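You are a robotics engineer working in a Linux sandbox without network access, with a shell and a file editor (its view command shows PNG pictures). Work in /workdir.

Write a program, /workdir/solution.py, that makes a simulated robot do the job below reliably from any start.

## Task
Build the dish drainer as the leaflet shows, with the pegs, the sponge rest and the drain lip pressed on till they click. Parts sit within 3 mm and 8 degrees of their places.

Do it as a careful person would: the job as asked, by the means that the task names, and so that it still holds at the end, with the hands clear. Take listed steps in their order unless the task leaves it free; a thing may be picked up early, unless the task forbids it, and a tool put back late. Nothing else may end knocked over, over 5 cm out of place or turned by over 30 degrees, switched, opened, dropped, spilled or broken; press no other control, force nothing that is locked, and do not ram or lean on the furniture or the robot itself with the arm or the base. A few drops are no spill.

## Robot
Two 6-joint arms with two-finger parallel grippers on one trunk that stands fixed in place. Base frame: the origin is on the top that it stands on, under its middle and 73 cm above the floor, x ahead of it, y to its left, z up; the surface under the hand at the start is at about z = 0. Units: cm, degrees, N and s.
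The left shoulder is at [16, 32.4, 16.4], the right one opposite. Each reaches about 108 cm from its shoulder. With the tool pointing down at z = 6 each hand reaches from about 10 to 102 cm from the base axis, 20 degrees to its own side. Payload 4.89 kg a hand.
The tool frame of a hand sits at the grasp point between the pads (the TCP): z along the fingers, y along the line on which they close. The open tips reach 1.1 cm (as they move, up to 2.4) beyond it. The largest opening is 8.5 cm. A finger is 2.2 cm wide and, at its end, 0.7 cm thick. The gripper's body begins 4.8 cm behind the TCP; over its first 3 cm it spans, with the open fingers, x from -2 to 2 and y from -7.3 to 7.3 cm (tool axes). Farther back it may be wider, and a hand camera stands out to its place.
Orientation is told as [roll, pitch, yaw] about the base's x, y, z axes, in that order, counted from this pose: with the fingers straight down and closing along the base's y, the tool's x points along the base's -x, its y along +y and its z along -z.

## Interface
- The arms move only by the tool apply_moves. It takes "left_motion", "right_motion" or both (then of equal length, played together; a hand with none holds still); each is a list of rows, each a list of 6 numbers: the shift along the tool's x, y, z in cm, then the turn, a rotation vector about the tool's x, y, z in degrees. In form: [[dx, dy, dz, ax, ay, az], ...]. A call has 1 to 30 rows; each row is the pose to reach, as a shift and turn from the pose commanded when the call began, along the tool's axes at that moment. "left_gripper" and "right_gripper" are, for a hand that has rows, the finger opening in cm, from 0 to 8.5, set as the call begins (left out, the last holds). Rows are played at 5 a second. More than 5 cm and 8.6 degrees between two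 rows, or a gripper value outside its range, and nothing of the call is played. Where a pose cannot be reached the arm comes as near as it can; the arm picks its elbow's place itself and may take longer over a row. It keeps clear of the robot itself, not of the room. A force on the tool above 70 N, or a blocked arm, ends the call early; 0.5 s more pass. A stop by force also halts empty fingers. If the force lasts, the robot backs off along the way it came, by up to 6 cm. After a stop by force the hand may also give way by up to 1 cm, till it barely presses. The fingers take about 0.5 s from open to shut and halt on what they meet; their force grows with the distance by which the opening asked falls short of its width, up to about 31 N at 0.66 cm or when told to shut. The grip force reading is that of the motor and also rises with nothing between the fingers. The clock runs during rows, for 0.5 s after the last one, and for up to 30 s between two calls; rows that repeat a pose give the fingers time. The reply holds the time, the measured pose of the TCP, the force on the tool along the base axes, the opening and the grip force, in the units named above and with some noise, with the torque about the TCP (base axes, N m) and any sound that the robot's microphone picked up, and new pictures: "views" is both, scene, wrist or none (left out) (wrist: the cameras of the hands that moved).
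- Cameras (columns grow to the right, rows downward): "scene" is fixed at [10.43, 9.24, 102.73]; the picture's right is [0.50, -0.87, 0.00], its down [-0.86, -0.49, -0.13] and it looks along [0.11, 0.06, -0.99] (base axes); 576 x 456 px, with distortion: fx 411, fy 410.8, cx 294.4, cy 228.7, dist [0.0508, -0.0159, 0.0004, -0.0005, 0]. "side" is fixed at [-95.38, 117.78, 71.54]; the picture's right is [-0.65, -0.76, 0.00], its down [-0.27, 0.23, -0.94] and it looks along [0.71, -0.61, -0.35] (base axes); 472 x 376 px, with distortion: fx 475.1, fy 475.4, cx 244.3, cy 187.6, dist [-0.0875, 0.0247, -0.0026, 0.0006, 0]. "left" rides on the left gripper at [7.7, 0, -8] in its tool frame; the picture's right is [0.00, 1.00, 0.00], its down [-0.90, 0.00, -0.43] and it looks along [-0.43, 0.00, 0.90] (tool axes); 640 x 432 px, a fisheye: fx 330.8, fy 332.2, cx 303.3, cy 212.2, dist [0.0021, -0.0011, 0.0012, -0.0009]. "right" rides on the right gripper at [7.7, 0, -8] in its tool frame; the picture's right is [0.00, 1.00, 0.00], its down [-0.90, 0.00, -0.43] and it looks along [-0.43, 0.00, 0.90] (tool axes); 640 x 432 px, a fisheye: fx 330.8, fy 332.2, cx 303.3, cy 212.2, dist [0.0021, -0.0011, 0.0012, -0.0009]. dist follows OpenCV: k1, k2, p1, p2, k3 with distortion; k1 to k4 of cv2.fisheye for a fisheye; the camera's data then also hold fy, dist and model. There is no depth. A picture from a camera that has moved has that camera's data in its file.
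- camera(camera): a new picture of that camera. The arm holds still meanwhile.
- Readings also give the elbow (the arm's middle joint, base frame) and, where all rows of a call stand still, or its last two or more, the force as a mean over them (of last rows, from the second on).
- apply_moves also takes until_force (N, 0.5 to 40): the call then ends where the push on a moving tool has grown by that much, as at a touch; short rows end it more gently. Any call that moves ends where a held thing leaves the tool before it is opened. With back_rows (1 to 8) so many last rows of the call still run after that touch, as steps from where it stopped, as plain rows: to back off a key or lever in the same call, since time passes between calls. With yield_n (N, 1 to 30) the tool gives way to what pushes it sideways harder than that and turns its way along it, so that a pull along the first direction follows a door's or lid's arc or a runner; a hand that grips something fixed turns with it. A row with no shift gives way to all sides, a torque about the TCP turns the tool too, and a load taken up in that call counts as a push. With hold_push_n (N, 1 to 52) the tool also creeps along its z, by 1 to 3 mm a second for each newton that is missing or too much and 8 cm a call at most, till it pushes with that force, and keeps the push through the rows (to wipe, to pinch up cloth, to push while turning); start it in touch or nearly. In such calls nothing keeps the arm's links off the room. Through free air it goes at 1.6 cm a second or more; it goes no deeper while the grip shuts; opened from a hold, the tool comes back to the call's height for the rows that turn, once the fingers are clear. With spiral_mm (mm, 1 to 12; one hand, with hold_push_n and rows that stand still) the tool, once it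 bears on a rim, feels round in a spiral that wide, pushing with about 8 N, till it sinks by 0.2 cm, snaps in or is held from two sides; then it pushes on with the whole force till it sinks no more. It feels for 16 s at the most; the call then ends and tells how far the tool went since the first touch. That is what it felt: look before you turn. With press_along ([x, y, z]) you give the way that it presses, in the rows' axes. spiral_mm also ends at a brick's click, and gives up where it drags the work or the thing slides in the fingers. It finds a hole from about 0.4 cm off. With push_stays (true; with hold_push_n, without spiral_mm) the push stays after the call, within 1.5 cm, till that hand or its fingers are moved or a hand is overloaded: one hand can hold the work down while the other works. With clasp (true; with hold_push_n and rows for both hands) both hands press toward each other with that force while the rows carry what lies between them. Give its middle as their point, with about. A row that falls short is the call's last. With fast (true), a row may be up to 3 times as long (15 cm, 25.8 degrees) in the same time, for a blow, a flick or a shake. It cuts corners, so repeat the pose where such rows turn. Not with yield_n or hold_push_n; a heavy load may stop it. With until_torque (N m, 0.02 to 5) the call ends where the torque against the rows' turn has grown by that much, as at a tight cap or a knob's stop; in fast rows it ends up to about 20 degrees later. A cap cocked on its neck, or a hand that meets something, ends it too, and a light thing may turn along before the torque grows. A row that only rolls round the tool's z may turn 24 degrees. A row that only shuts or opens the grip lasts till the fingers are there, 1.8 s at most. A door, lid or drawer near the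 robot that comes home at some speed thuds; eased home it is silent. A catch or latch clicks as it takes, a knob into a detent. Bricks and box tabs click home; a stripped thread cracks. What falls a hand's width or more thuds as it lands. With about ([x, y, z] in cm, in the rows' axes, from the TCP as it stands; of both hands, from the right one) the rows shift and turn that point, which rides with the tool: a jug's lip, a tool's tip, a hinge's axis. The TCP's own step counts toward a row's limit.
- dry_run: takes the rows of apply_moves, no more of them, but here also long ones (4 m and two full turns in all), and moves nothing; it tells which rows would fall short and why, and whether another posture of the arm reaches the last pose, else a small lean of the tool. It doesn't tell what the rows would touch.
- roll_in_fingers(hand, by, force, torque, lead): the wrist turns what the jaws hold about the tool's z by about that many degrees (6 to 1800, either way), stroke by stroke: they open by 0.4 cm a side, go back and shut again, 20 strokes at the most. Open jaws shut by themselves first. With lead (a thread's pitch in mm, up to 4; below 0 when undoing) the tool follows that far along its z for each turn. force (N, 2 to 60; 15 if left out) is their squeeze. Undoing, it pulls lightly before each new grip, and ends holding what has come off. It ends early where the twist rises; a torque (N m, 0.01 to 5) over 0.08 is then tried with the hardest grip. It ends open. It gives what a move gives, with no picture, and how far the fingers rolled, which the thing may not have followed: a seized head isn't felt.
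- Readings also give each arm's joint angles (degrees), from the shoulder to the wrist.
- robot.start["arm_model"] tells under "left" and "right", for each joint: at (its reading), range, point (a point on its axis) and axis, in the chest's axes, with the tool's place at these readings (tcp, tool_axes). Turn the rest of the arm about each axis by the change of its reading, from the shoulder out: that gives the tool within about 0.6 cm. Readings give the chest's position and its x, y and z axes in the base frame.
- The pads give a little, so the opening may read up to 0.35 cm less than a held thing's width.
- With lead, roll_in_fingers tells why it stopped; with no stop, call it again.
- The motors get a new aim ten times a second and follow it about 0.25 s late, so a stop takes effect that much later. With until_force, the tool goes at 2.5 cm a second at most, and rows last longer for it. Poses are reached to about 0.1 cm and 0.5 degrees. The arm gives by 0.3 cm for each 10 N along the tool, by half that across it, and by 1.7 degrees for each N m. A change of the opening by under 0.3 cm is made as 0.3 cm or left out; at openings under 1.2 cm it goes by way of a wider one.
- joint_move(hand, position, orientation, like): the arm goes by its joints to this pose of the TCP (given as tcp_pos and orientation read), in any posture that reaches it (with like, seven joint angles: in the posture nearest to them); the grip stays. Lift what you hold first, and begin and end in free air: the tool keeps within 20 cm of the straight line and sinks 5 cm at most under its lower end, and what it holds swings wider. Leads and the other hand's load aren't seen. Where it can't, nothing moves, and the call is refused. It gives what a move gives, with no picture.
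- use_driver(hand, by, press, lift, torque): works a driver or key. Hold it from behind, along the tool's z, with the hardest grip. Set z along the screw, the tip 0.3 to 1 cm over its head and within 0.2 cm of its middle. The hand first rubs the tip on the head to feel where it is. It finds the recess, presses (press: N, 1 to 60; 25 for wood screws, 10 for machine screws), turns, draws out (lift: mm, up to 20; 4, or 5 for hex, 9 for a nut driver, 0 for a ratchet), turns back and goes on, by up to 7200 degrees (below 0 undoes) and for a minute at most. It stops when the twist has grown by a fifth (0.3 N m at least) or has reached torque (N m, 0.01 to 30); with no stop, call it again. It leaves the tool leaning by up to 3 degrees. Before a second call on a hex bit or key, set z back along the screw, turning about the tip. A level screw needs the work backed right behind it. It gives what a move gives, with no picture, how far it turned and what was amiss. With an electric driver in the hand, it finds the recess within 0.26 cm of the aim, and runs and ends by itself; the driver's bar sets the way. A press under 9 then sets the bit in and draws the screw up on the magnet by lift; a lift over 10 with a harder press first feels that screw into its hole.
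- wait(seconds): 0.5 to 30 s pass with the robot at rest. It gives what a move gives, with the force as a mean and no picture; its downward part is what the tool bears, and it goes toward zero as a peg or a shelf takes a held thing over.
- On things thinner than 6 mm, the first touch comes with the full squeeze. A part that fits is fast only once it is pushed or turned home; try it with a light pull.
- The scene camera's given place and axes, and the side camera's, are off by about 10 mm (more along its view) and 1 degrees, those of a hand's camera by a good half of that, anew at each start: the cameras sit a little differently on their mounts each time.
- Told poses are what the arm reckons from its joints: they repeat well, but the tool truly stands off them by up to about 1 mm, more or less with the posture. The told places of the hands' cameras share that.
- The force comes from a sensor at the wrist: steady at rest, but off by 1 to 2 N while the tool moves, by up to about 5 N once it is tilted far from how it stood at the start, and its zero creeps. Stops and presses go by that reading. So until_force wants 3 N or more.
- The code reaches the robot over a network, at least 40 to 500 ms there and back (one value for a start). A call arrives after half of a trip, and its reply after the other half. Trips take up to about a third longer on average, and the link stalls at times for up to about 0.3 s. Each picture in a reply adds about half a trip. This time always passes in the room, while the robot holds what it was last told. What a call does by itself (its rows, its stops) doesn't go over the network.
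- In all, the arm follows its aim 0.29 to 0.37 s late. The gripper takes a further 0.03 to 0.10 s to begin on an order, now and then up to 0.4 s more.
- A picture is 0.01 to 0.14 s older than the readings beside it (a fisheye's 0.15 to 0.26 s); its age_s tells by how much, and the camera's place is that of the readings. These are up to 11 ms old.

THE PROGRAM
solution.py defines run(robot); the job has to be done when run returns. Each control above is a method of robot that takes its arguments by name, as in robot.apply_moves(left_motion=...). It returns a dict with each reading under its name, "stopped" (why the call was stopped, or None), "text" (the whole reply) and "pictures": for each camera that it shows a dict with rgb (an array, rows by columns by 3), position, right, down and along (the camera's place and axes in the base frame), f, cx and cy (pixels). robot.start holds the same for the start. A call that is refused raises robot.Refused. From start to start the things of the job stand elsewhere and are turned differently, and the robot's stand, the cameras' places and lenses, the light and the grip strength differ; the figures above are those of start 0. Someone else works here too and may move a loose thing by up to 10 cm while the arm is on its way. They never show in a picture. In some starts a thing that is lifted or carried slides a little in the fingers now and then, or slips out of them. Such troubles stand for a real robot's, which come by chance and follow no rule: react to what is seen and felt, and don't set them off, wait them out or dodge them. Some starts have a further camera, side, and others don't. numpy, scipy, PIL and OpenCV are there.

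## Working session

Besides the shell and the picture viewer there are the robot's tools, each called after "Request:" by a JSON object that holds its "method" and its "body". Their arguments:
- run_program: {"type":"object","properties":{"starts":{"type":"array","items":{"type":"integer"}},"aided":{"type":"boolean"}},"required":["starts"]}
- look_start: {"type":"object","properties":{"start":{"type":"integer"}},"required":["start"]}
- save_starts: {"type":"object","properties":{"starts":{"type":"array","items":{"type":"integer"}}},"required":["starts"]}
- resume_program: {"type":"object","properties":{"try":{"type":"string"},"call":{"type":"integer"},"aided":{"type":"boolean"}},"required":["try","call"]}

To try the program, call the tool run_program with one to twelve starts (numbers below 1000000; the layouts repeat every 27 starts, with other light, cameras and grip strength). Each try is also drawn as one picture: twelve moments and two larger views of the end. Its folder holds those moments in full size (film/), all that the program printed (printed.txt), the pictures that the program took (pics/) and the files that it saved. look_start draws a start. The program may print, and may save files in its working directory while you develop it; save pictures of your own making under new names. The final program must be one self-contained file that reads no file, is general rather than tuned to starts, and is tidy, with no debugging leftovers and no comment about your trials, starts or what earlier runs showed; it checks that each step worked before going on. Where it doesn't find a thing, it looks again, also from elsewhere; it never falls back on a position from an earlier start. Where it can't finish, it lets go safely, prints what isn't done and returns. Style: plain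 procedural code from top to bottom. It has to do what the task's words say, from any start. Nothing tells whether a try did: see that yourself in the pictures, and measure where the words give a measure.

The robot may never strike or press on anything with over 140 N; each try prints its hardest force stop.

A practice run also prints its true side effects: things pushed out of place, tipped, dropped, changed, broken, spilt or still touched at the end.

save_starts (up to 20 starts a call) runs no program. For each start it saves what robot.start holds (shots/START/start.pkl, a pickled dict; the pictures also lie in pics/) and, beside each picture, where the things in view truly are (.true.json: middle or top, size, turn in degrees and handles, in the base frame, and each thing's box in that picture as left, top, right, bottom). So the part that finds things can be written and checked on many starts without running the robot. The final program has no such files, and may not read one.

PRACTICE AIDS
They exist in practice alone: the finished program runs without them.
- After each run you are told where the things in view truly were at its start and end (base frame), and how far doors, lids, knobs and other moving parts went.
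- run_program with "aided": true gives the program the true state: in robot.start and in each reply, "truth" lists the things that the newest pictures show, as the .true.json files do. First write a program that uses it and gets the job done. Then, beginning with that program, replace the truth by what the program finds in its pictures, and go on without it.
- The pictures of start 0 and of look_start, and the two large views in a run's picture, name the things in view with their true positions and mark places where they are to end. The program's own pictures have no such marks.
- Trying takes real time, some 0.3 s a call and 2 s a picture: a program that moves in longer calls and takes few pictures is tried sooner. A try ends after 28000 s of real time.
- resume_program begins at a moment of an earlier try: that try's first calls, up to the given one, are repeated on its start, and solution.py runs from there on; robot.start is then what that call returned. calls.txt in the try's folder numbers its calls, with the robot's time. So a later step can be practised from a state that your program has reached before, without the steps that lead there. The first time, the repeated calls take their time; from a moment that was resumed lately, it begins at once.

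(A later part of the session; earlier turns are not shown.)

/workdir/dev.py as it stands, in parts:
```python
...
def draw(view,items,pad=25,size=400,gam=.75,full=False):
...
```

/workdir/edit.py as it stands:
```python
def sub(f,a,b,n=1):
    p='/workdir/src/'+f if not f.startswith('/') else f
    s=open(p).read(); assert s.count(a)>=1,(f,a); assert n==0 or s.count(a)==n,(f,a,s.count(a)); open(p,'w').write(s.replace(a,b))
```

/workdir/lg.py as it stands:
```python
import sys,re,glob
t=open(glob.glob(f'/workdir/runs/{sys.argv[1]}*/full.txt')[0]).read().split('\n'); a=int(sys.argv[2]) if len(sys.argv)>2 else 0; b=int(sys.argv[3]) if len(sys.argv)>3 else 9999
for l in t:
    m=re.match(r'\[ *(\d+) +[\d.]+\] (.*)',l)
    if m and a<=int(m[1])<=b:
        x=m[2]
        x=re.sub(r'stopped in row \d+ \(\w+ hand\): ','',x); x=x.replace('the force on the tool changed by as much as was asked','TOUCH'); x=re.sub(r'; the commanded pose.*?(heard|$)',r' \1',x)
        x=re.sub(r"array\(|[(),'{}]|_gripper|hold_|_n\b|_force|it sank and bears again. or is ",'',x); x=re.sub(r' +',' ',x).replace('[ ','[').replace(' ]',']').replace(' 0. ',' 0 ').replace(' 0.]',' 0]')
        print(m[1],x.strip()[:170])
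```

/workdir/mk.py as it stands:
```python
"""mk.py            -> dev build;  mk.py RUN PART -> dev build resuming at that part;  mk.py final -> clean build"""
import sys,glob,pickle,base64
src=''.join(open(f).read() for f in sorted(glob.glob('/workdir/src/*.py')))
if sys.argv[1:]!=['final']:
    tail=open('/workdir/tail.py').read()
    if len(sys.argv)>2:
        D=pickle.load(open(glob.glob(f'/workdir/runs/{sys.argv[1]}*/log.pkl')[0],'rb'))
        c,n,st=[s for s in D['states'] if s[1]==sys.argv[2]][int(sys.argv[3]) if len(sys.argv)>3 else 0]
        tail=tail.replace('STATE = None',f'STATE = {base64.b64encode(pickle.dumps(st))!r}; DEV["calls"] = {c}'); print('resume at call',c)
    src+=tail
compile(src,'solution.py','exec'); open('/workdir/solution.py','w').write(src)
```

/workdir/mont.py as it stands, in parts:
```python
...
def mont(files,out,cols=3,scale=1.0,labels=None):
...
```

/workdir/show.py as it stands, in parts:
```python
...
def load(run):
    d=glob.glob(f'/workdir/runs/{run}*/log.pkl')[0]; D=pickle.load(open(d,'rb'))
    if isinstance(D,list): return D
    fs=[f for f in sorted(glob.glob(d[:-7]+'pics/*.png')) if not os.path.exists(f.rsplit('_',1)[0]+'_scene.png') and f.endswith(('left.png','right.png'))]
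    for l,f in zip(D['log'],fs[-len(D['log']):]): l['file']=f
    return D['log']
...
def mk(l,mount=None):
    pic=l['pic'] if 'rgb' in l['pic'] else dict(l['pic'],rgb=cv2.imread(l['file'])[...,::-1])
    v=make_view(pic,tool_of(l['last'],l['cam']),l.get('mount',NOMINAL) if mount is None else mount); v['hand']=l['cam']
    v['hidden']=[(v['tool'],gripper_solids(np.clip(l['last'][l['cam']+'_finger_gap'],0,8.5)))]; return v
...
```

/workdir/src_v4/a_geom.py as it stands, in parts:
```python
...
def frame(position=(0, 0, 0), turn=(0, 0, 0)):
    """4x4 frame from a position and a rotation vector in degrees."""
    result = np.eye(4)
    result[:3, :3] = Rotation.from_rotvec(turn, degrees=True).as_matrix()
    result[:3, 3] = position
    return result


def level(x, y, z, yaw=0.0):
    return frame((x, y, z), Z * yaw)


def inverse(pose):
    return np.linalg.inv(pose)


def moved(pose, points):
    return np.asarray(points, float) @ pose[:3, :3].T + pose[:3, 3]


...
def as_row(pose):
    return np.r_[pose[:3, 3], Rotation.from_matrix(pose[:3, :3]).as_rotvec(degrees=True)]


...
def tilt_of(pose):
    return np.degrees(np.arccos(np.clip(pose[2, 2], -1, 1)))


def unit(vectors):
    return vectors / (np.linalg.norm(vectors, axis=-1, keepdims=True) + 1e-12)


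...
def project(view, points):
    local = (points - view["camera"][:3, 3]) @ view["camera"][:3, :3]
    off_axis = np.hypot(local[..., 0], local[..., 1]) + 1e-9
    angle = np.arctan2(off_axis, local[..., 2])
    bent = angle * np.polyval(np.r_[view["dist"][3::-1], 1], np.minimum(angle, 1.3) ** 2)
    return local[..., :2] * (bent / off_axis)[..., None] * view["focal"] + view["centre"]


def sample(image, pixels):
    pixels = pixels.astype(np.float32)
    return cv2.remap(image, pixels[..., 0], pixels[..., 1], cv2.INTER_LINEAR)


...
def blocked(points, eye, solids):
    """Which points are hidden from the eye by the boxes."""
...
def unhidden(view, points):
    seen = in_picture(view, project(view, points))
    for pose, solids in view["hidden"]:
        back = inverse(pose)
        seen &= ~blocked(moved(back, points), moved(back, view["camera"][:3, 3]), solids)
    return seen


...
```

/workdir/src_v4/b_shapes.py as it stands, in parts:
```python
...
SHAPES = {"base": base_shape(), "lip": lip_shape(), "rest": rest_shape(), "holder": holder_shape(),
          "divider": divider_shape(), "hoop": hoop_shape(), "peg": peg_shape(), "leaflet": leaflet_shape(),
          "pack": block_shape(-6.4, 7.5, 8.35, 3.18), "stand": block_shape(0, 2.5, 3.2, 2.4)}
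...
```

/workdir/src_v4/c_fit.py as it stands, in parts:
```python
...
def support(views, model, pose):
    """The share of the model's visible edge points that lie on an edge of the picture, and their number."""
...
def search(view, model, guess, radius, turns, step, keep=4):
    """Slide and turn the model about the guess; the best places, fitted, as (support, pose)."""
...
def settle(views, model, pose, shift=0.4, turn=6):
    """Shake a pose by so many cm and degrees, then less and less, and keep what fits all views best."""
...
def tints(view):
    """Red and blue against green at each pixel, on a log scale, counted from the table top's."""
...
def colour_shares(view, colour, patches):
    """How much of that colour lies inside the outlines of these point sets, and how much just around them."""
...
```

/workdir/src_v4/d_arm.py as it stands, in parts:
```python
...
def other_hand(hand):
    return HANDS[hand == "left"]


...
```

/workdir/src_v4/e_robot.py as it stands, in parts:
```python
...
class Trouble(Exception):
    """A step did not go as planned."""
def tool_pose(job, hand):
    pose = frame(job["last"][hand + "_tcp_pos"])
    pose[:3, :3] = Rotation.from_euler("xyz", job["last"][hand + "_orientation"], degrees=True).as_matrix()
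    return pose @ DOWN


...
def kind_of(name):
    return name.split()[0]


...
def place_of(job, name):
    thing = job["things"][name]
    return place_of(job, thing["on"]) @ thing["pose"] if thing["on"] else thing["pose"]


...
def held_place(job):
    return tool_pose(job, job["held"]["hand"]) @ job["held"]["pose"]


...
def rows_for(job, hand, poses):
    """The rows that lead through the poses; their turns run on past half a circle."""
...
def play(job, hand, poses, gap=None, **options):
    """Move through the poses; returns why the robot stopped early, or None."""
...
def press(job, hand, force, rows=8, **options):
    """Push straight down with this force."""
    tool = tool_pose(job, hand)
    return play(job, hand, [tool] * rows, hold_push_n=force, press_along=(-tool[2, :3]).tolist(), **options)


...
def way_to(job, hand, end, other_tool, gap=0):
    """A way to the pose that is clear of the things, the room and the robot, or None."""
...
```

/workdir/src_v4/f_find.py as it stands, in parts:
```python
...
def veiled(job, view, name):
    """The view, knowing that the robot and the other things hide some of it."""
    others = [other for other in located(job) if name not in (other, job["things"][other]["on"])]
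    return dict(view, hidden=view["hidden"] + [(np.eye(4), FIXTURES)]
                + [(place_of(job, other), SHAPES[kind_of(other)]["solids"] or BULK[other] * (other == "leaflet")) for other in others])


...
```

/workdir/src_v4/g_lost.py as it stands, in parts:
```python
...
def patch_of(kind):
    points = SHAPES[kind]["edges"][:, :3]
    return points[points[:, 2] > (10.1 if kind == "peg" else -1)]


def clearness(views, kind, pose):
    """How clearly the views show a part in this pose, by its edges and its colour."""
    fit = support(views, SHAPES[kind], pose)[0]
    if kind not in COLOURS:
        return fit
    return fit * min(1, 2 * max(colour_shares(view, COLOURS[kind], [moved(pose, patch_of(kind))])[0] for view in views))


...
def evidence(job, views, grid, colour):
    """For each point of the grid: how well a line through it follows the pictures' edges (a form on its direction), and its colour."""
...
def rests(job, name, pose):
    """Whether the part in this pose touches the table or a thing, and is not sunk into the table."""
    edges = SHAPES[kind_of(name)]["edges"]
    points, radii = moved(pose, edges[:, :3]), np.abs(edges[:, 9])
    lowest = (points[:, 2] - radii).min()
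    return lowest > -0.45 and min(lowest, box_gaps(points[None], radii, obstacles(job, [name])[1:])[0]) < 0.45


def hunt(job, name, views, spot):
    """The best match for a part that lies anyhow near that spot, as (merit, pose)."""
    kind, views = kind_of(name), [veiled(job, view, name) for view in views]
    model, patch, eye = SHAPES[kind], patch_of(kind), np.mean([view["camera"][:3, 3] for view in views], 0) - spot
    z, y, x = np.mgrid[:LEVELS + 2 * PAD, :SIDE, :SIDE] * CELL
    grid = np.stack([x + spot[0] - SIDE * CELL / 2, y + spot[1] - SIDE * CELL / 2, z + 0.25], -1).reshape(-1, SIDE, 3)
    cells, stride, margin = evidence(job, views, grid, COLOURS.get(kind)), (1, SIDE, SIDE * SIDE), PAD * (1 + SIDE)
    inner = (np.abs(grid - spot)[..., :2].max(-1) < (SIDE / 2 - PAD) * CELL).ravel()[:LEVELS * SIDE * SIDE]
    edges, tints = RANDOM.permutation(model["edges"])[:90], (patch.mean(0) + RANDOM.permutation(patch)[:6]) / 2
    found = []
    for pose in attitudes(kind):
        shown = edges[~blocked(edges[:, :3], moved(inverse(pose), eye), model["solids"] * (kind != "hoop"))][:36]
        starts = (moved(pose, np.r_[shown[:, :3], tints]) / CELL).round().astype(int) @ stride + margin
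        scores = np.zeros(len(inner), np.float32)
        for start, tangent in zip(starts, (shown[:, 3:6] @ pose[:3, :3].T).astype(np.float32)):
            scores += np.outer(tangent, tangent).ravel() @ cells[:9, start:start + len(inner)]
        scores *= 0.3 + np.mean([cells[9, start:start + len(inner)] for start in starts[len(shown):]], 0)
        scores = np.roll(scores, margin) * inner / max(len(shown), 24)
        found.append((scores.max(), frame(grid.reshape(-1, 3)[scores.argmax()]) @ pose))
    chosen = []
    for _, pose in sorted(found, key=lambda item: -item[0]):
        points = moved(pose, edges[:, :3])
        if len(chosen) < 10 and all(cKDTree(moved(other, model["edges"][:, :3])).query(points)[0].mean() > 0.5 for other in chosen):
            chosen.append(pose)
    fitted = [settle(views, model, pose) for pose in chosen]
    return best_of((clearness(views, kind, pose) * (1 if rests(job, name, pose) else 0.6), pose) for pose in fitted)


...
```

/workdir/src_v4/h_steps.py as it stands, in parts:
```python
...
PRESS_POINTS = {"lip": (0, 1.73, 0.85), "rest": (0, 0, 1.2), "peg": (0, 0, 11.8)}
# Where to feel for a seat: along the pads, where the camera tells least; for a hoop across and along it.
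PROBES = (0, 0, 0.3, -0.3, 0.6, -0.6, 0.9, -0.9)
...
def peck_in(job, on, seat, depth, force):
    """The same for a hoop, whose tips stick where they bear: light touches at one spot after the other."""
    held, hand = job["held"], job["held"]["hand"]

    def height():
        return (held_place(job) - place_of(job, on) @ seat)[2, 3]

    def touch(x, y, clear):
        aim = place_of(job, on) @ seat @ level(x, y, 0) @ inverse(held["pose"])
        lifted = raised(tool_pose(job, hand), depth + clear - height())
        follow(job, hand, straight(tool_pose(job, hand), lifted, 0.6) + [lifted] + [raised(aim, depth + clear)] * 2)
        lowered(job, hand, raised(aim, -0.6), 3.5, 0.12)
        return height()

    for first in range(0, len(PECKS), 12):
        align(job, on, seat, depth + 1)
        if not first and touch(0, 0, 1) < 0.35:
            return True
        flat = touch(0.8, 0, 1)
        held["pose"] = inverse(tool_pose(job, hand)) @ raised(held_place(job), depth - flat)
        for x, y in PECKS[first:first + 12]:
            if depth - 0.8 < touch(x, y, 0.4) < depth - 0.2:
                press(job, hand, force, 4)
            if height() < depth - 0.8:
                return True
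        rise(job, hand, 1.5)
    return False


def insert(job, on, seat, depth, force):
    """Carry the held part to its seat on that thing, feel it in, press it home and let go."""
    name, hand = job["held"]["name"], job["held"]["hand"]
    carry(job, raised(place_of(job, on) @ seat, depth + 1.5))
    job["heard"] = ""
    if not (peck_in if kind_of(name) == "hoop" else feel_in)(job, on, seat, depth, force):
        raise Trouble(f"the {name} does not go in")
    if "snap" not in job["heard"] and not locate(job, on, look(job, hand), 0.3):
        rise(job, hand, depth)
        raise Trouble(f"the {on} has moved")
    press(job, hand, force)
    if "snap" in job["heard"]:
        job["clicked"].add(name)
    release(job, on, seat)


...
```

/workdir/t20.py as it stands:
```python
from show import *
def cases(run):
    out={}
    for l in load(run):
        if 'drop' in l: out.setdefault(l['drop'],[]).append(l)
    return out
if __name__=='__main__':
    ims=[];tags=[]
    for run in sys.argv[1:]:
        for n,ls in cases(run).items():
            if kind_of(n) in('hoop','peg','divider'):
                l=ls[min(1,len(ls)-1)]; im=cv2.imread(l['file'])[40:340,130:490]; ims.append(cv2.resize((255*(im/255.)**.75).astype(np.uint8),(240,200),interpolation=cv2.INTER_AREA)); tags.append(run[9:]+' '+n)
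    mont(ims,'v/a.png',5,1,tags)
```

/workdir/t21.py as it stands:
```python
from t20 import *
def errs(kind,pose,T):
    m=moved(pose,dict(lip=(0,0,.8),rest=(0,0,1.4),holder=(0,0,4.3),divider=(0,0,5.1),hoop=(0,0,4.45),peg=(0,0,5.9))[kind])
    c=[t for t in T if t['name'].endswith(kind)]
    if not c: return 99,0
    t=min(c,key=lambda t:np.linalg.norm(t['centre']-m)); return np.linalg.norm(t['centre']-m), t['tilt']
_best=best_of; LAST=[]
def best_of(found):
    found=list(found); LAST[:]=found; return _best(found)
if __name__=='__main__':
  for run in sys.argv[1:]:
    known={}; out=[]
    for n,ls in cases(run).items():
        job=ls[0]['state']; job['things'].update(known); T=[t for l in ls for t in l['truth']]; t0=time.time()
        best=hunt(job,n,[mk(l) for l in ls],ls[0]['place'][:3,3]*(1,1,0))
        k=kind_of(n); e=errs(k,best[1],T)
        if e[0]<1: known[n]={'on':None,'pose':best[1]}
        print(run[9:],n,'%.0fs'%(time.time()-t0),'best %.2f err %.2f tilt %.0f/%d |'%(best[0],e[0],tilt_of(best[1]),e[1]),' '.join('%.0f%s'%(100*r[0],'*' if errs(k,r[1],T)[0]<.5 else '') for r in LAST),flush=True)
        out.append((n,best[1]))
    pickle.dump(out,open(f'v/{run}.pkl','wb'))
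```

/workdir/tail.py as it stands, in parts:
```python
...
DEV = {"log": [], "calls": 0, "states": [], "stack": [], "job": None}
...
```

```bash
cd /workdir; cat > t25.py <<'EOF'
import re,glob,sys,collections
for kind in ('lip','rest','holder','divider','peg','hoop'):
    print(kind)
    out=[]
    for f in sorted(sum([glob.glob(f'runs/{r}*/full.txt') for r in sys.argv[1:]],[])):
        part=None; seq=[]
        for l in open(f).read().split('\n')+['[ ] ===== end']:
            m=re.search(r'===== (\w+)',l)
            if m:
                if part==kind and seq:
                    z=seq[-1][1]; out.append(''.join(f'{t}{(v-z)*100:.0f}{s} ' for t,v,s in seq[:8]).strip()+('..%d'%len(seq) if len(seq)>8 else ''))
                part=m[1]; seq=[]; continue
            m=re.search(r"(\{.*\}) p \[.*?, .*?, (.*?)\]",l)
            if m and ("'until_force': 4" in m[1] or "3.5" in m[1] or 'hold_push' in m[1]):
                seq.append(('S' if 'spiral' in m[1] else 'P' if 'hold' in m[1] else 't',float(m[2]),'!' if 'snap' in l else ''))
    print(' | '.join(out[-45:]))
EOF
python t25.py 019 022
```

```text
lip
t0! P0 | t74 S4! P0 | t73 S4! P0 | t16 P0! | t-159 t2! P0 | t17! P0 | t-122 t80 S7! P0 | t-120 t85 S8! P0 | t46 P0!
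rest
t92 S1! P0 | t66 S1! P0 | t97 S15! P0 | t77 S0! P0 | t85 S2! P0 | t17 P0! | t2! P0 | t78 S0! P0 | t84 S1! P0 | t99 S5! P0 | t15 P0!
holder
t2 P0 | t2 P0 | t81 S2 P0 | t3 P0 | t1 P0 | t1 P0 | t1 P0 | t2 P0 | t3 P0 | t1 P0 | t302 S277 t293 S269 t307 S261 t286 S272..17 | t96 S67 t96 S72 t95 S3 P0
divider
t744 S1 P0 | t1 P0 | t743 S1 P0 | t739 S2 P0 | t2 P0 | t1 P0 | t743 S2 P0 | t2 P0 | t158 t2 P0 | t162 t1 P0 | t166 t2 P0
peg
t86 S2! P0 | t110 S3! P0 | t108 S2! P0 | t105 S3! P0 | t92 S4! P0 | t91 S1! P0 | t105 S2! P0 | t96 S3! P0 | t108 S3! P0 | t112 S8! P0 | t114 S6! P0 | t113 S4! P0 | t109 S6! P0 | t108 S2! P0 | t98 S7! P0 | t109 S2! P0 | t93 S3! P0 | t139 S6! P0 | t104 S4! P0 | t104 S-1! P0 | t97 S23 P0! | t97 S2! P0 | t105 S2! P0 | t89 S1! P0 | t96 S8! P0 | t97 S0! P0 | t105 S3! P0 | t91 S-1! P0 | t115 S5! P0 | t92 S3! P0 | t103 S4! P0 | t111 S5! P0 | t102 S40 P0! | t101 S10! P0 | t104 S4! P0 | t99 S1! P0 | t97 S2! P0 | t102 S5! P0 | t106 S4! P0 | t98 S6! P0 | t113 S41 P0! | t105 S1! P0 | t107 S2! P0 | t111 S10! P0
hoop
t1 P0 | t135 P0 P0 | t1 P0 | t0 P0 | t0 P0 | t143 P142 S1 P0 | t2 P0 | t-1 P0 | t141 P18 P0 | t1 P0 | t2 P0 | t0 P0 | t1 P0 | t1 P0 | t135 P3 P0 | t-1 P0 | t139 P39 P0 | t133 P1 P0 | t0 P0 | t154 P153 S0 P0 | t0 P0 | t1 P0 | t73 P71 S55 t56 P56 S36 t36 P35..10 | t1 P0 | t1 P0 | t0 P0 | t1 P0 | t1 P0 | t2 P0 | t-1 P0 | t1 P0 | t1 P0 | t3 P0 | t1 P0 | t138 t148 t141 t143 t139 t1 P0 | t0 P0 | t-2 P0 | t0 P0 | t3 P0 | t1 P0 | t1 P0 | t0 P0 | t132 t139 t0 P0 | t0 P0
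```

```bash
cd /workdir; python - <<'EOF'
from edit import sub
sub('h_steps.py','''for a hoop across and along it.''','''then across and along them.''')
sub('h_steps.py','''    """The same for a hoop, whose tips stick where they bear: light touches at one spot after the other."""
    held, hand = job["held"], job["held"]["hand"]
''','''    """The same for a tall part that sticks where it bears and would turn in the fingers: light touches at spot after spot."""
    held, hand = job["held"], job["held"]["hand"]
    across = tool_pose(job, hand)[:3, 1]
    along, inside = np.cross(across, Z), max(0.45 * depth, depth - 0.8)
''')
sub('h_steps.py','''        aim = place_of(job, on) @ seat @ level(x, y, 0) @ inverse(held["pose"])
''','''        aim = frame((x * across + y * along) * (1, 1, 0)) @ place_of(job, on) @ seat @ inverse(held["pose"])
''')
sub('h_steps.py','''touch(0, 0, 1) < 0.35:''','''touch(0, 0, 1) < 0.25 * depth:''')
sub('h_steps.py','''flat = touch(0.8, 0, 1)''','''flat = touch(0, 0.8, 1)''')
sub('h_steps.py','''            if depth - 0.8 < touch(x, y, 0.4) < depth - 0.2:
                press(job, hand, force, 4)
            if height() < depth - 0.8:''','''            if inside < touch(x, y, 0.4) < depth - 0.2:
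                press(job, hand, force, 4)
            if height() < inside:''')
sub('h_steps.py','''peck_in if kind_of(name) == "hoop" else''','''peck_in if kind_of(name) in ("hoop", "holder") else''')
sub('g_lost.py','''    fitted = [settle(views, model, pose) for pose in chosen]
    return best_of((clearness(views, kind, pose) * (1 if rests(job, name, pose) else 0.6), pose) for pose in fitted)
''','''
    def judged(start):
        pose = settle(views, model, start)
        merit = clearness(views, kind, pose) * (1 if rests(job, name, pose) else 0.6)
        return (merit - 0.3) * np.sqrt(support(views, model, pose)[1]), (merit, pose)

    fitted, centre = [judged(pose) for pose in chosen], edges[:, :3].mean(0)
    for _, (_, pose) in sorted(fitted, key=lambda item: -item[0])[:2]:
        fitted += [judged(pose @ frame(centre, 180 * axis) @ frame(-centre)) for axis in (X, Y, Z)]
    return best_of(fitted)[1]
''')
sub('/workdir/t21.py','''_best=best_of; LAST=[]
def best_of(found):
    found=list(found); LAST[:]=found; return _best(found)
''','''import dev
_best=best_of; LAST=[]
def bo(found):
    found=list(found); LAST[:]=found; return _best(found)
dev.best_of=bo
''')
sub('/workdir/t21.py',"""'%.0f%s'%(100*r[0],'*' if errs(k,r[1],T)[0]<.5 else '') for r in LAST)""","""'%.1f/%.0f/%.0f%s'%(r[0],100*r[1][0],tilt_of(r[1][1]),'*' if errs(k,r[1][1],T)[0]<.5 else '') for r in sorted(LAST,key=lambda r:-r[0])[:8])""")
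sub('/workdir/t21.py',"""        job=ls[0]['state'];""","""        if os.environ.get('K') and kind_of(n) not in os.environ['K']: continue
        job=ls[0]['state'];""")
EOF
export K="lip rest holder divider"; (python t21.py 021_start5 021_start19 > o1.txt 2>&1 &) ; python t21.py 021_start6 021_start20 > o2.txt 2>&1; sleep 30; cat o1.txt o2.txt
```

```text
5 rest 28s best 0.79 err 0.07 tilt 1/0 | 9.7/79/1* 9.6/78/1* 9.4/77/2* 9.3/77/2* 9.2/77/2* 9.0/75/2* 9.0/75/2* 8.5/73/3*
5 holder 28s best 0.81 err 0.09 tilt 1/0 | 12.6/81/1* 12.5/80/1* 12.4/80/1* 11.7/85/179* 11.7/85/179* 11.6/85/179* 11.6/85/179* 4.2/48/15
5 divider 28s best 0.80 err 0.07 tilt 110/112 | 9.8/80/110* 9.8/80/110* 9.7/80/110* 9.5/78/111* 9.5/78/111* 9.5/78/111* 9.2/77/111* 9.2/77/111*
19 lip 44s best 0.85 err 0.04 tilt 1/0 | 12.2/85/1* 6.8/61/5* 1.8/41/174 1.5/39/170 1.3/38/175 1.2/38/174 1.2/38/175 1.2/37/171
19 rest 27s best 0.65 err 0.12 tilt 1/0 | 6.6/65/1* 6.6/65/2* 6.5/64/2* 6.4/64/1* 6.3/64/2* 3.9/52/8 2.6/47/176 2.5/46/175
19 holder 26s best 0.76 err 0.03 tilt 0/0 | 10.1/76/0* 10.0/76/0* 10.0/76/0* 9.9/76/0* 9.5/78/180* 8.4/74/178* 8.4/73/178* 8.4/73/178*
19 divider 23s best 0.87 err 0.19 tilt 112/113 | 11.3/87/112* 11.3/87/112* 11.3/87/112* 11.3/87/112* 11.3/87/112* 11.2/87/112* 11.2/87/112* 5.3/57/67*
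6 lip 45s best 0.83 err 0.04 tilt 33/33 | 12.1/83/33* 12.0/83/33* 4.4/49/39* 4.3/49/38* 3.9/53/153* 3.8/53/167 3.5/52/160 3.5/51/159
6 rest 27s best 0.71 err 0.07 tilt 3/0 | 8.1/71/3* 7.9/70/1* 7.7/69/2* 7.7/69/2* 7.5/68/1* 7.5/68/1* 7.4/67/1* 6.7/63/6*
6 holder 27s best 0.84 err 0.15 tilt 158/21 | 10.2/84/158* 10.1/83/158* 10.1/83/158* 9.4/72/21* 9.3/71/21* 9.0/70/22* 9.0/70/22* 8.9/70/22*
6 divider 27s best 0.88 err 0.13 tilt 95/93 | 10.2/88/95* 9.2/82/84 2.5/43/73 1.8/40/112 0.9/37/85 0.5/34/96 0.4/33/87 0.2/32/96
20 holder 27s best 0.78 err 0.09 tilt 0/0 | 11.5/78/0* 11.4/78/0* 11.3/77/0* 11.2/79/0* 10.8/78/1* 9.8/82/178* 9.7/82/178* 9.7/82/178*
20 divider 26s best 0.90 err 0.16 tilt 89/90 | 11.7/90/89* 11.6/90/90* 11.6/90/89* 11.5/90/90* 11.3/88/90* 5.4/59/90* 5.3/58/90* 5.3/58/90*
```

```bash
cd /workdir; cat > t24.py <<'EOF'
from t20 import *
ims=[];tags=[]
for run in ('021_start6','021_start20'):
    ls=cases(run)['holder']; P=dict(pickle.load(open(f'v/{run}.pkl','rb')))['holder']
    for l in ls:
        ims.append(draw(mk(l),[(SHAPES['holder'],P)],size=380)); tags.append(run)
mont(ims[:6],'v/a.png',3,1,tags)
EOF
python t24.py
```

```text
(no output)
```

View /workdir/v/a.png

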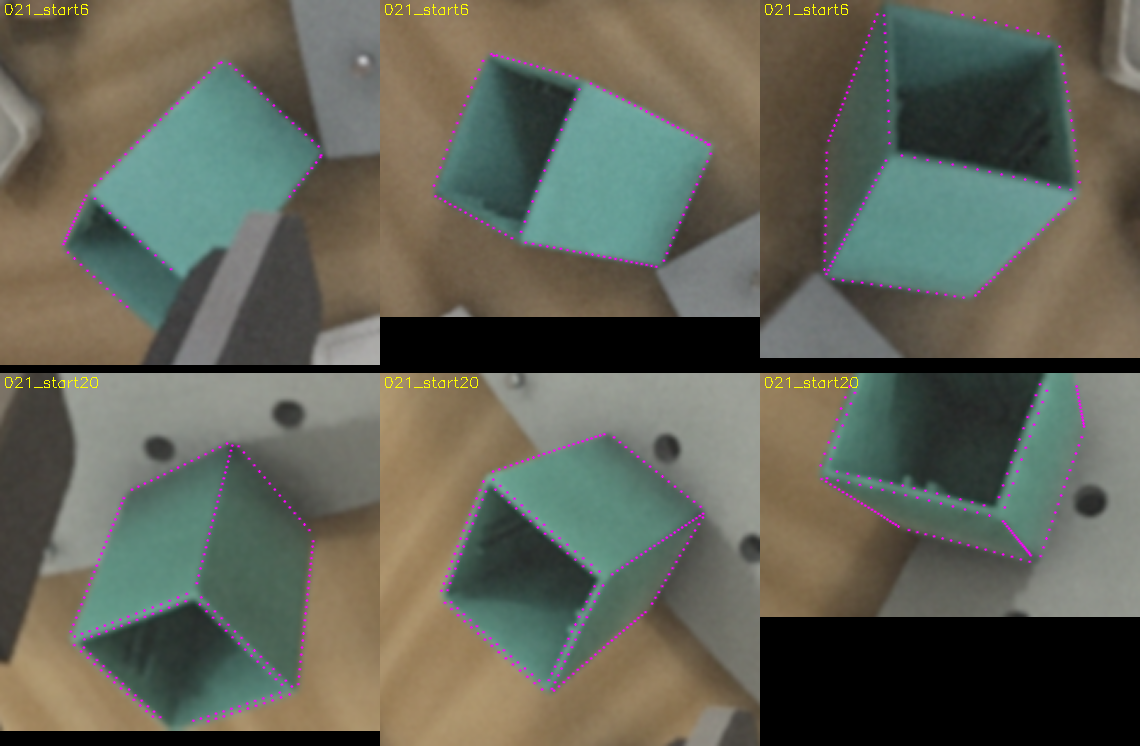

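```bash
cd /workdir; python - <<'EOF'
from edit import sub
sub('g_lost.py','''def hunt(job''','''def mouth_shows(views, pose):
    """Whether the holder's end that is uneven in its light is the one that this pose takes for its mouth."""
    x, y = np.meshgrid(*[np.arange(-2, 2.1, 0.25)] * 2)
    total = 0
    for view, (z, outward) in product(views, ((8.48, 1), (0, -1))):
        face = moved(pose, np.dstack([x, y, np.full_like(x, z)]))
        facing = outward * unit(moved(inverse(pose), view["camera"][:3, 3]) - z * Z)[2]
        seen = unhidden(view, face)
        if facing > 0.12 and seen.mean() > 0.6:
            total += facing * outward * (np.log(sample(view["image"], project(view, face)).mean(2)[seen] + 5).std() - 0.1)
    return total >= 0


def hunt(job''')
sub('g_lost.py','''        merit = clearness(views, kind, pose) * (1 if rests(job, name, pose) else 0.6)
''','''        likely = rests(job, name, pose) and (kind != "holder" or mouth_shows(views, pose))
        merit = clearness(views, kind, pose) * (1 if likely else 0.6)
''')
EOF
cat > inj_tail.py <<'EOF'

# ---- fault injection: open the fingers during a carry
_carry = carry
def carry(job, place):
    name = job["held"]["name"]; DEV.setdefault("dropped", set())
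    key = int(abs(DEV["job"]["robot"].start["left_tcp_pos"][0]) * 100 + abs(DEV["job"]["robot"].start["right_tcp_pos"][1]) * 100)
    if name in DROPS and name not in DEV["dropped"] and "spot" in job["held"]:
        DEV["dropped"].add(name); hand = job["held"]["hand"]; rng = np.random.default_rng(key + len(DEV["dropped"]) + SEED)
        way = way_to(job, hand, place @ inverse(job["held"]["pose"]), tool_pose(job, other_hand(hand)))
        k = rng.integers(1, max(2, len(way) - 4)); play(job, hand, way[:k]); held = job["held"]
        job["last"] = job["robot"].apply_moves(**{hand + "_motion": rows_for(job, hand, way[k:k + 3]), hand + "_gripper": min(held["open"] + 1, 8.5)})
        job["held"], job["missed at"] = None, moved(way[k] @ held["pose"], SHAPES[kind_of(name)]["middle"])
        raise Trouble("INJECTED drop at %s" % job["missed at"])
    return _carry(job, place)
EOF
python - <<'EOF'
from edit import sub
sub('/workdir/mk.py','''    src+=tail
''','''    src+=tail
    if os.environ.get('DROPS'): src+=f"\\nDROPS = {os.environ['DROPS'].split(',')!r}; SEED = {os.environ.get('SEED',0)}\\n"+open('/workdir/inj_tail.py').read()
    if os.environ.get('EXTRA'): src+=open('/workdir/'+os.environ['EXTRA']).read()
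''')
sub('/workdir/mk.py','import sys,','import os,sys,')
EOF
export K="holder"; (python t21.py 021_start5 021_start19 > o1.txt 2>&1 &) ; python t21.py 021_start6 021_start20 > o2.txt 2>&1; sleep 5; cat o1.txt o2.txt; DROPS="divider,hoop 2,peg 2" python mk.py 022_start16 divider
```

```text
5 holder 22s best 0.80 err 0.10 tilt 1/0 | 12.5/80/1* 12.5/80/1* 12.3/80/0* 12.2/79/1* 4.5/51/179* 4.5/51/179* 4.5/51/179* 4.4/51/179*
19 holder 24s best 0.76 err 0.04 tilt 0/0 | 10.0/76/0* 10.0/76/0* 10.0/76/0* 9.9/76/0* 2.8/45/178* 2.8/44/178* 2.7/44/178* 2.7/44/178*
6 holder 22s best 0.52 err 0.19 tilt 158/21 | 4.1/52/158* 4.0/51/158* 3.2/44/27* 1.6/37/47 1.5/37/66 1.3/36/66 1.3/36/38 -0.7/27/13
20 holder 24s best 0.78 err 0.09 tilt 0/0 | 11.6/78/0* 11.4/78/0* 10.7/78/1* 10.5/77/0* 3.7/50/178* 3.6/49/178* 3.6/49/178* 3.6/49/178*
resume at call 128
```

```bash
cd /workdir; python - <<'EOF'
from edit import sub
sub('g_lost.py','''    fitted, centre = [judged(pose) for pose in chosen], edges[:, :3].mean(0)
''','''    fitted = [judged(pose) for pose in chosen]
''')
sub('g_lost.py','frame(centre, 180 * axis) @ frame(-centre)','frame(model["middle"], 180 * axis) @ frame(-model["middle"])')
EOF
DROPS="divider,hoop 2,peg 2" python mk.py 022_start16 divider; sed -n '126,130p' runs/022_start16/calls.txt | cut -c1-150
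```

```text
resume at call 128
126 402.5 s apply_moves
127 404.2 s apply_moves
128 405.2 s apply_moves
129 405.7 s dry_run
130 410.5 s apply_moves
```

Request:
{"method": "resume_program", "body": {"try": "022_start16", "call": 128, "aided": true}}

```text
start 16: the program ran to its end; ended at 2165 s after 433 calls; force stops 0; side effects: none; picture: runs/023_start16/film.png
truly, at the start (base frame, cm): drainer base middle [29.2, 10.9, 1.5], turned -94.0 degrees; plate hoop middle [26.6, 43.7, 4.8], turned -86.0 degrees; plate hoop middle [26.9, 40.1, 4.8], turned -86.0 degrees; plate hoop middle [27.1, 36.6, 4.8], turned -86.0 degrees; plate hoop middle [27.4, 33.0, 4.8], turned -86.0 degrees; cutlery holder middle [36.6, -14.1, 4.3], turned -152.0 degrees; cutlery divider middle [33.1, -25.6, 5.4], turned -115.0 degrees; bottle peg middle [35.6, 44.4, 6.3], turned 94.0 degrees; bottle peg middle [35.9, 40.8, 6.3], turned 94.0 degrees; bottle peg middle [36.1, 37.2, 6.3], turned 94.0 degrees; bottle peg middle [36.4, 33.6, 6.3], turned 94.0 degrees; sponge rest middle [21.3, -12.4, 1.4], turned 120.0 degrees; drain lip middle [11.1, -27.6, 0.8], turned -13.0 degrees; drainer leaflet middle [56.3, 11.7, 13.3], turned -91.0 degrees; slotted block middle [33.1, -25.6, 1.2], turned -115.0 degrees; packing block middle [29.6, 38.5, 1.6], turned -86.0 degrees
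truly, at the end (base frame, cm): drainer base middle [29.2, 10.9, 1.5], turned -94.0 degrees; plate hoop middle [23.6, 8.4, 2.3], turned 115.0 degrees; plate hoop middle [26.9, 40.1, 4.8], turned -86.0 degrees; plate hoop middle [27.1, 36.6, 4.8], turned -86.0 degrees; plate hoop middle [27.4, 33.0, 4.8], turned -86.0 degrees; cutlery holder middle [33.1, -1.7, 6.3], turned -94.0 degrees; cutlery divider middle [33.1, -1.7, 7.4], turned -94.0 degrees; bottle peg middle [35.6, 44.4, 6.3], turned 94.0 degrees; bottle peg middle [35.9, 40.8, 6.3], turned 94.0 degrees; bottle peg middle [36.1, 37.2, 6.3], turned 94.0 degrees; bottle peg middle [36.4, 33.6, 6.3], turned 94.0 degrees; sponge rest middle [23.8, -1.0, 3.4], turned 86.0 degrees; drain lip middle [20.7, 20.3, 2.8], turned -95.0 degrees
Stopped, as no clear way for the right hand. Not fitted: hoop 1, hoop 2, hoop 3, hoop 4, peg 1, peg 2, peg 3, peg 4.
[138  424.0] TROUBLE divider in insert INJECTED drop at [ 33.02 -17.62  19.  ]
[269 1227.6]   >> take_lying STEP cpu 474
[269 1227.6] TROUBLE divider in take_lying there is no way to take the divider
[329 1604.5]   >> take_lying STEP cpu 689
[374 1732.5] TROUBLE hoop 1 in follow the hoop 1 slipped out of the fingers
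[393 1806.9]   >> take_lying STEP cpu 744
[536 2089.5] TROUBLE hoop 1 in insert the hoop 1 does not go in
[539 2096.4]   >> put_back STEP cpu 750
[539 2096.4] TROUBLE hoop 1 in travel no clear way for the right hand
[542 2104.2]   >> put_back STEP cpu 753
[542 2104.2] TROUBLE hoop 1 in travel no clear way for the right hand
[545 2112.1]   >> put_back STEP cpu 756
[545 2112.1] TROUBLE hoop 1 in travel no clear way for the right hand
[548 2119.7]   >> put_back STEP cpu 758
[548 2119.7] TROUBLE hoop 1 in travel no clear way for the right hand
[551 2127.6]   >> put_back STEP cpu 761
[551 2127.6] TROUBLE hoop 1 in travel no clear way for the right hand
[554 2135.4]   >> put_back STEP cpu 764
[554 2135.4] TROUBLE hoop 1 in travel no clear way for the right hand
[554 2135.4]   >> put_back STEP cpu 765
[554 2135.4] TROUBLE hoop 1 in travel no clear way for the right hand
[561 2164.6] END mm li1 re1 ho1 di1 ho95 ho125 ho124/90 ho99/90 pe235 pe253 pe290 pe305
[561 2164.6] END cpu 766
```

```bash
cd /workdir; python lg.py 023_start16 138 425 | grep -v "locate base" | cut -c1-190
```

```text
138 r right: 2.9 p [33.11 -9.62 24.88] F [-0.3 -0.4 -0.1] gap 2.88 | heard thud
138 TROUBLE divider in insert INJECTED drop at [33.02 -17.62 19.]
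138 >> recover cpu 1
139 >> find_fallen cpu 1
145 sitting divider 0.00 [-0. -0. 0 0. -0.25 0]
145 sitting divider 0.00 [-0. -0. -0. 0.01 -0.51 -0.04]
145 sitting divider 0.00 [-0. 0 -0. -0.01 -0.87 0.05]
151 locate stand True [33.09 -25.5 0 64.67 0] moved [0.1 0.01 -0.41] sup 0.50 90
151 sitting divider 0.00 [-0.02 0 -0. -0. 0.21 0.05]
151 locate stand False [33.09 -25.5 0 64.67 0] moved [0. 0 0] sup 0.18 140
151 locate stand False [33.09 -25.5 0 64.67 0] moved [0. 0 0] sup 0.16 139
157 hunt divider [33.02 -17.62 0] 0.45 [24.41 -3.36 1.41 84.02 64.17] mid [28.61 -5.22 3.63] true []
163 hunt divider [28.53 -5.18 0] 0.41 [20.26 -0.9 4.55 125.72 101.25] mid [25.2 -1.69 3.55] true []
171 hunt divider [14.02 -17.62 0] 0.48 [21.51 -3.87 8.52 85.72 108.64] mid [26.31 -4.36 6.89] true []
179 hunt divider [26.22 -4.35 0] 0.47 [27.35 -1.37 5.25 13.99 121.74] mid [23.15 -0.31 2.57] true []
185 hunt divider [23.23 -0.33 0] 0.52 [27.46 -1.08 4.61 2.87 114.33] mid [22.82 -0.78 2.51] true []
194 hunt divider [33.02 1.38 0] 0.88 [36.14 13.09 1.2 -4.44 89.97] mid [35.75 8.01 1.2] true []
200 hunt divider [35.76 8.11 0] 0.43 [33.22 3.43 6.18 -91.41 110.29] mid [28.5 2.65 4.41] true []
206 hunt divider [28.59 2.66 0] 0.52 [30.1 -1.45 2.52 -138.34 78.53] mid [25.15 -0.75 3.53] true []
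213 hunt divider [52.02 -17.62 0] 0.30 [69.48 -28.94 -1.91 179.11 55.91] mid [67.34 -32.58 0.95] true []
219 hunt divider [67.38 -32.51 0] 0.39 [66.78 -50.31 2.75 -179.68 91.06] mid [66.79 -45.22 2.66] true []
225 hunt divider [33.02 -36.62 0] 0.62 [37.36 -14.5 -0.03 79.58 84.37] mid [34.65 -18.79 0.47] true [[36.3 -16.3 0.2] 90]
231 hunt divider [34.7 -18.7 0] 0.51 [25.17 -3.73 1.94 84.08 65.54] mid [29.28 -5.89 4.06] true []
237 hunt divider [29.2 -5.84 0] 0.49 [29.8 -1.93 2.59 -118.07 96.76] mid [24.75 -1.46 1.99] true []
243 hunt divider [14.02 1.38 0] 0.55 [19.62 -0.83 6.18 153.56 108.24] mid [24.46 -0.92 4.58] true []
249 hunt divider [24.37 -0.92 0] 0.47 [19.43 0.37 1.67 -161. 58.96] mid [23.63 -0.85 4.3] true []
255 hunt divider [23.54 -0.83 0] 0.43 [29.99 -1.24 4.84 -163.16 96.76] mid [24.94 -0.91 4.24] true []
263 hunt divider [52.02 1.38 0] 0.72 [37.8 2.22 1.64 175.4 65.19] mid [38.7 6.76 3.78] true []
269 hunt divider [38.68 6.67 0] 0.76 [35.14 1.35 1.76 -17.06 92.75] mid [35.57 6.43 1.52] true []
269 ===== divider cpu 474
269 >> take_lying STEP cpu 474
269 TROUBLE divider in take_lying there is no way to take the divider
269 >> recover cpu 474
270 >> find_fallen cpu 474
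277 sitting divider 0.00 [-0. -0. 0 0. -0.08 0.01]
277 sitting divider 0.00 [0. -0. -0. 0.01 -0.35 -0.03]
277 sitting divider 0.00 [-0. 0 -0. -0.01 -0.55 0.06]
286 hunt divider [35.14 1.35 0] 0.59 [29.9 -1.52 4.32 97.2 92.75] mid [24.8 -1.43 4.07] true []
293 hunt divider [24.9 -1.43 0] 0.47 [19.54 0.08 2.56 16.51 59.25] mid [23.75 -1.17 5.16] true []
299 hunt divider [23.66 -1.14 0] 0.39 [30.01 -1.24 4.69 -144.43 95.56] mid [24.94 -0.9 4.2] true []
305 hunt divider [16.14 1.35 0] 0.44 [20.32 -0.73 5.16 -10.57 103.19] mid [25.23 -1.43 3.99] true []
311 hunt divider [25.13 -1.42 0] 0.47 [20.28 -0.61 4.49 141.84 100.65] mid [25.29 -0.86 3.55] true []
317 hunt divider [25.19 -0.85 0] 0.48 [30.22 -1.89 2.55 -3.05 86.31] mid [25.15 -1.46 2.88] true []
323 hunt divider [35.14 -17.65 0] 0.91 [33.55 -20.51 0.25 -62.09 90.59] mid [36.31 -16.22 0.2] true [[36.3 -16.3 0.2] 90]
329 hunt divider [36.26 -16.31 0] 0.86 [33.57 -20.52 0.18 -33.95 90.01] mid [36.32 -16.22 0.17] true [[36.3 -16.3 0.2] 90]
329 ===== divider cpu 689
329 >> take_lying STEP cpu 689
330 pick divider right lean 0 w 4.85 cost 3.5
332 locate divider True [33.54 -20.52 0.18 -33.97 90.01] moved [-0. 0.03 0] sup 0.68 107
334 r until: 6 p [35.9 -16.73 2.25] F [0.42 0.09 -0.64] gap 6.4 |
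335 locate divider True [33.55 -20.48 0.18 -33.99 90.01] moved [-0. 0.01 0] sup 0.79 104
336 r right: 0.0 p [35.91 -16.73 2.28] F [0.35 0.13 -0.35] gap 4.84 |
337 >> hand_over cpu 690
343 study [-0.09 -0.01 0.08 -0.66 0.17 0.06] true-mid [[-0.03 -0.06 -0.11] 27] tilt 27.4
346 study [-0.03 0.05 -0.08 -0.13 1.14 0.57] true-mid [[0.11 0.06 -0.09] 27] tilt 28.2
348 l left: 0.0 p [46.37 -6.34 46.96] F [1.18 -1.92 0.08] gap 0.4 |
352 study [-0.07 0.05 -0.1 0.92 -0.36 -0.29] true-mid [[-0.05 -0.04 -0.03] 29] tilt 29.1
355 held [0. 0 0. -0.08 0 -0.06] tip [0. 0.02 0] sup 0.83 94
355 TRUE-prior tool axes [0.01 0.01 0.07] tilt 0 prior tilt 0.3
358 l until: 4 p [33.13 -1.73 14.77] F [2.3 -0.6 0.6] gap 0.4 |
359 l until: 4 p [33.07 -1.78 13.15] F [1.9 -0.8 0.5] gap 0.4 | TOUCH
361 l push: 10 p [33.08 -1.8 13.13] F [1.15 -0.36 9.26] gap 0.4 |
364 sitting divider 0.74 [-0.01 0 0. -0. -0.38 0.14]
364 ===== hoop 1 cpu 692
365 pick hoop 1 left lean -10 w 0.6 cost 2.1
368 locate pack True [35.97 39.02 0 -85.91 0] moved [-0.07 0.11 -0.15] sup 0.58 408
370 l until: 6 p [26.86 43.79 10.15] F [0.98 -0.68 -0.25] gap 2.2 |
371 locate pack True [35.95 38.99 0 -85.92 0] moved [0.02 -0.02 -0.01] sup 0.54 308
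372 l left: 0.0 p [26.86 43.79 10.16] F [0.7 -0.56 0.08] gap 0.55 |
374 l p [30.84 14.5 23.13] F [2.5 0.2 0.0] gap 0.0 | the held thing left the tool heard thud
374 TROUBLE hoop 1 in follow the hoop 1 slipped out of the fingers
374 >> recover cpu 694
375 >> find_fallen cpu 694
381 sitting hoop 1 0.19 [0.01 -0. -0. 0.01 -2.03 -0.03]
381 sitting hoop 1 0.12 [-0.01 0 0. -0. 4.83 0.03]
381 sitting hoop 1 0.13 [0. 0 0. -0. -0.2 -0.03]
387 hunt hoop 1 [30.86 15.56 0] 0.74 [33.43 18.28 2.37 -35.86 89.52] mid [34.45 13.95 2.41] true [[34.4 13.8 2.3] 90]
393 hunt hoop 1 [34.42 14.09 0] 0.67 [33.43 18.09 2.55 89.72 92.05] mid [34.47 13.77 2.39] true [[34.4 13.8 2.3] 90]
393 ===== hoop 1 cpu 744
393 >> take_lying STEP cpu 744
394 pick hoop 1 left lean 0 w 0.6 cost 2.4
396 locate hoop 1 True [33.5 18.23 2.55 88.71 92.05] moved [0.01 0.1 0.04] sup 0.49 87
398 l until: 6 p [38.47 15.24 4.5] F [1.58 -1.3 -0.04] gap 2.11 |
399 locate hoop 1 True [33.46 18.15 2.55 89.36 92.05] moved [-0. -0.06 -0.02] sup 0.56 71
400 l left: 0.0 p [38.47 15.24 4.49] F [1.6 -1.54 0.19] gap 0.59 |
401 >> hand_over cpu 745
407 study [-0.01 -0.05 -0.03 -1.29 -2. 0.83] true-mid [[-0.01 0.01 -0.09] 20] tilt 20.6
410 study [0.13 0.1 0.23 0.76 -3.27 -1.2] true-mid [[-0.14 0.05 -0.12] 20] tilt 19.1
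412 r right: 0.0 p [32.97 -9.51 44.03] F [0.43 0.88 -0.58] gap 0.59 |
416 study [0.18 -0.49 -0.6 -1.21 -1.47 6.34] true-mid [[-0.42 0.6 -0.55] 20] tilt 20.4
419 held [0. -0.01 0 -0.58 0 0.24] tip [0. 0.08 0] sup 0.56 56
419 TRUE-prior tool axes [-0.09 0.51 0.3] tilt 2 prior tilt 0.1 SLID
422 r until: 3.5 p [31.12 14.86 11.34] F [-0.2 0.4 -0.5] gap 0.55 | TOUCH
424 r until: 3.5 p [31.98 14.89 11.51] F [0.3 0.3 -0.6] gap 0.55 | TOUCH
```

```bash
cd /workdir; cat > t26.py <<'EOF'
from show import *
run=sys.argv[1]; calls=eval(sys.argv[2]); cols=int(sys.argv[3])
L=load(run); ims=[];tags=[]
for l in L:
    if l['call'] in calls:
        v=mk(l); job=l['state']; job['last']=l['last']; it=[]
        if job['held']: it=[(SHAPES[kind_of(job['held']['name'])],held_place(job))]
        ims.append(draw(v,it,size=1200//cols,full=True)); tags.append(f"{l['call']} {l['cam']}")
mont(ims,'v/a.png',cols,1,tags)
EOF
python t26.py 023_start16 "[152,153,154,155,156,157,318,319,320,321,322,323]" 3; ls runs/023_start16/pics | head -5;  ls runs/023_start16/pics | wc -l
```

```text
158_right.json
158_right.png
161_right.json
161_right.png
164_right.json
264
```

View /workdir/v/a.png

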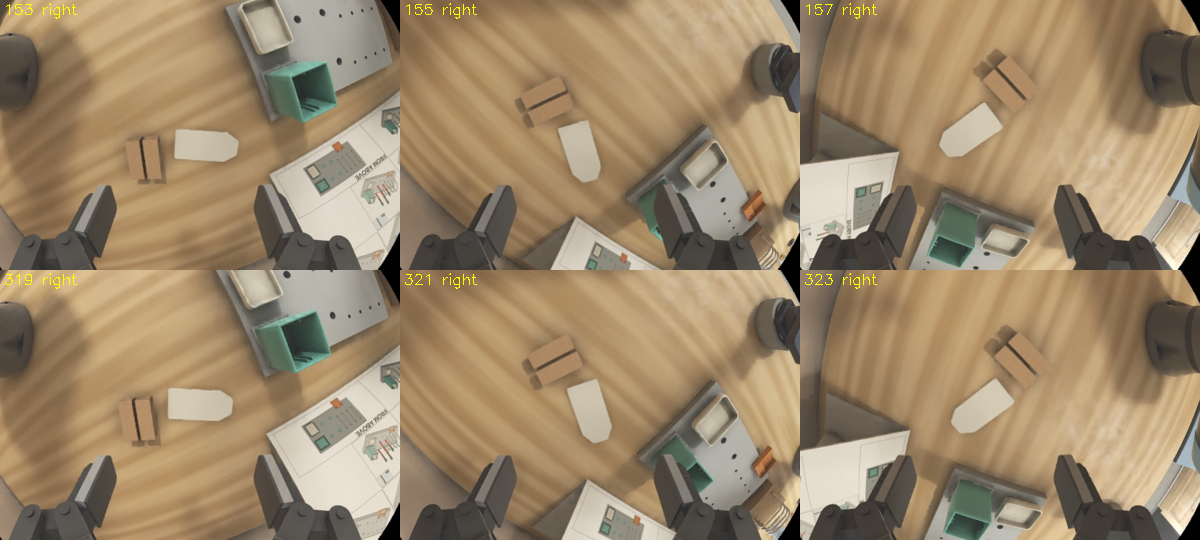

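```bash
cd /workdir; cat > t27.py <<'EOF'
from show import *
L=load('023_start16'); ls=[l for l in L if l['call'] in (153,155,157)]; job=ls[0]['state']; job['last']=ls[0]['last']
views=[veiled(job,mk(l),'divider') for l in ls]
P=settle(views,SHAPES['divider'],frame((33.55,-20.5,.18),(0,0,57))@frame(turn=Y*90)); print(as_row(P),clearness(views,'divider',P))
for v in views:
    print(colour_shares(v,'pale',[moved(P,patch_of('divider'))]), sample(tints(v),project(v,moved(P,[[(0,0,5)]]))))
E=SHAPES['divider']['edges']; c=evidence(job,views,moved(P,E[None,::4,:3]),'pale'); t=E[::4,3:6]@P[:3,:3].T
print(np.einsum('ni,nj,ijn->n',t,t,c[:9].reshape(3,3,-1)).round(2))
print(blocked(E[:,:3],moved(inverse(P),np.mean([v['camera'][:3,3] for v in views],0)),SHAPES['divider']['solids']).mean())
EOF
python t27.py; python t26.py 023_start16 "[406,407,409,410,415,416]" 2
```

```text
[ 33.558 -20.507   0.148 -45.264  81.489  43.894] 0.9057072
(np.float64(0.9651452282157676), np.float64(0.0)) [[[-0.18   0.251]]]
(np.float64(0.9667167704530814), np.float64(0.0007810466024472793)) [[[-0.169  0.248]]]
(np.float64(0.9693115283666465), np.float64(0.0004715868898844612)) [[[-0.165  0.233]]]
[0.12 0.45 0.41 0.36 0.33 0.39 0.39 0.34 0.31 0.16 0.33 0.28 0.37 0.4  0.43 0.4  0.29 0.21 0.36 0.4  0.04 0.47 0.43 0.38 0.34 0.4  0.4  0.4  0.3  0.27 0.3  0.29 0.36
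 0.39 0.42 0.41 0.33 0.04 0.35 0.39 0.21]
0.18518518518518517
```

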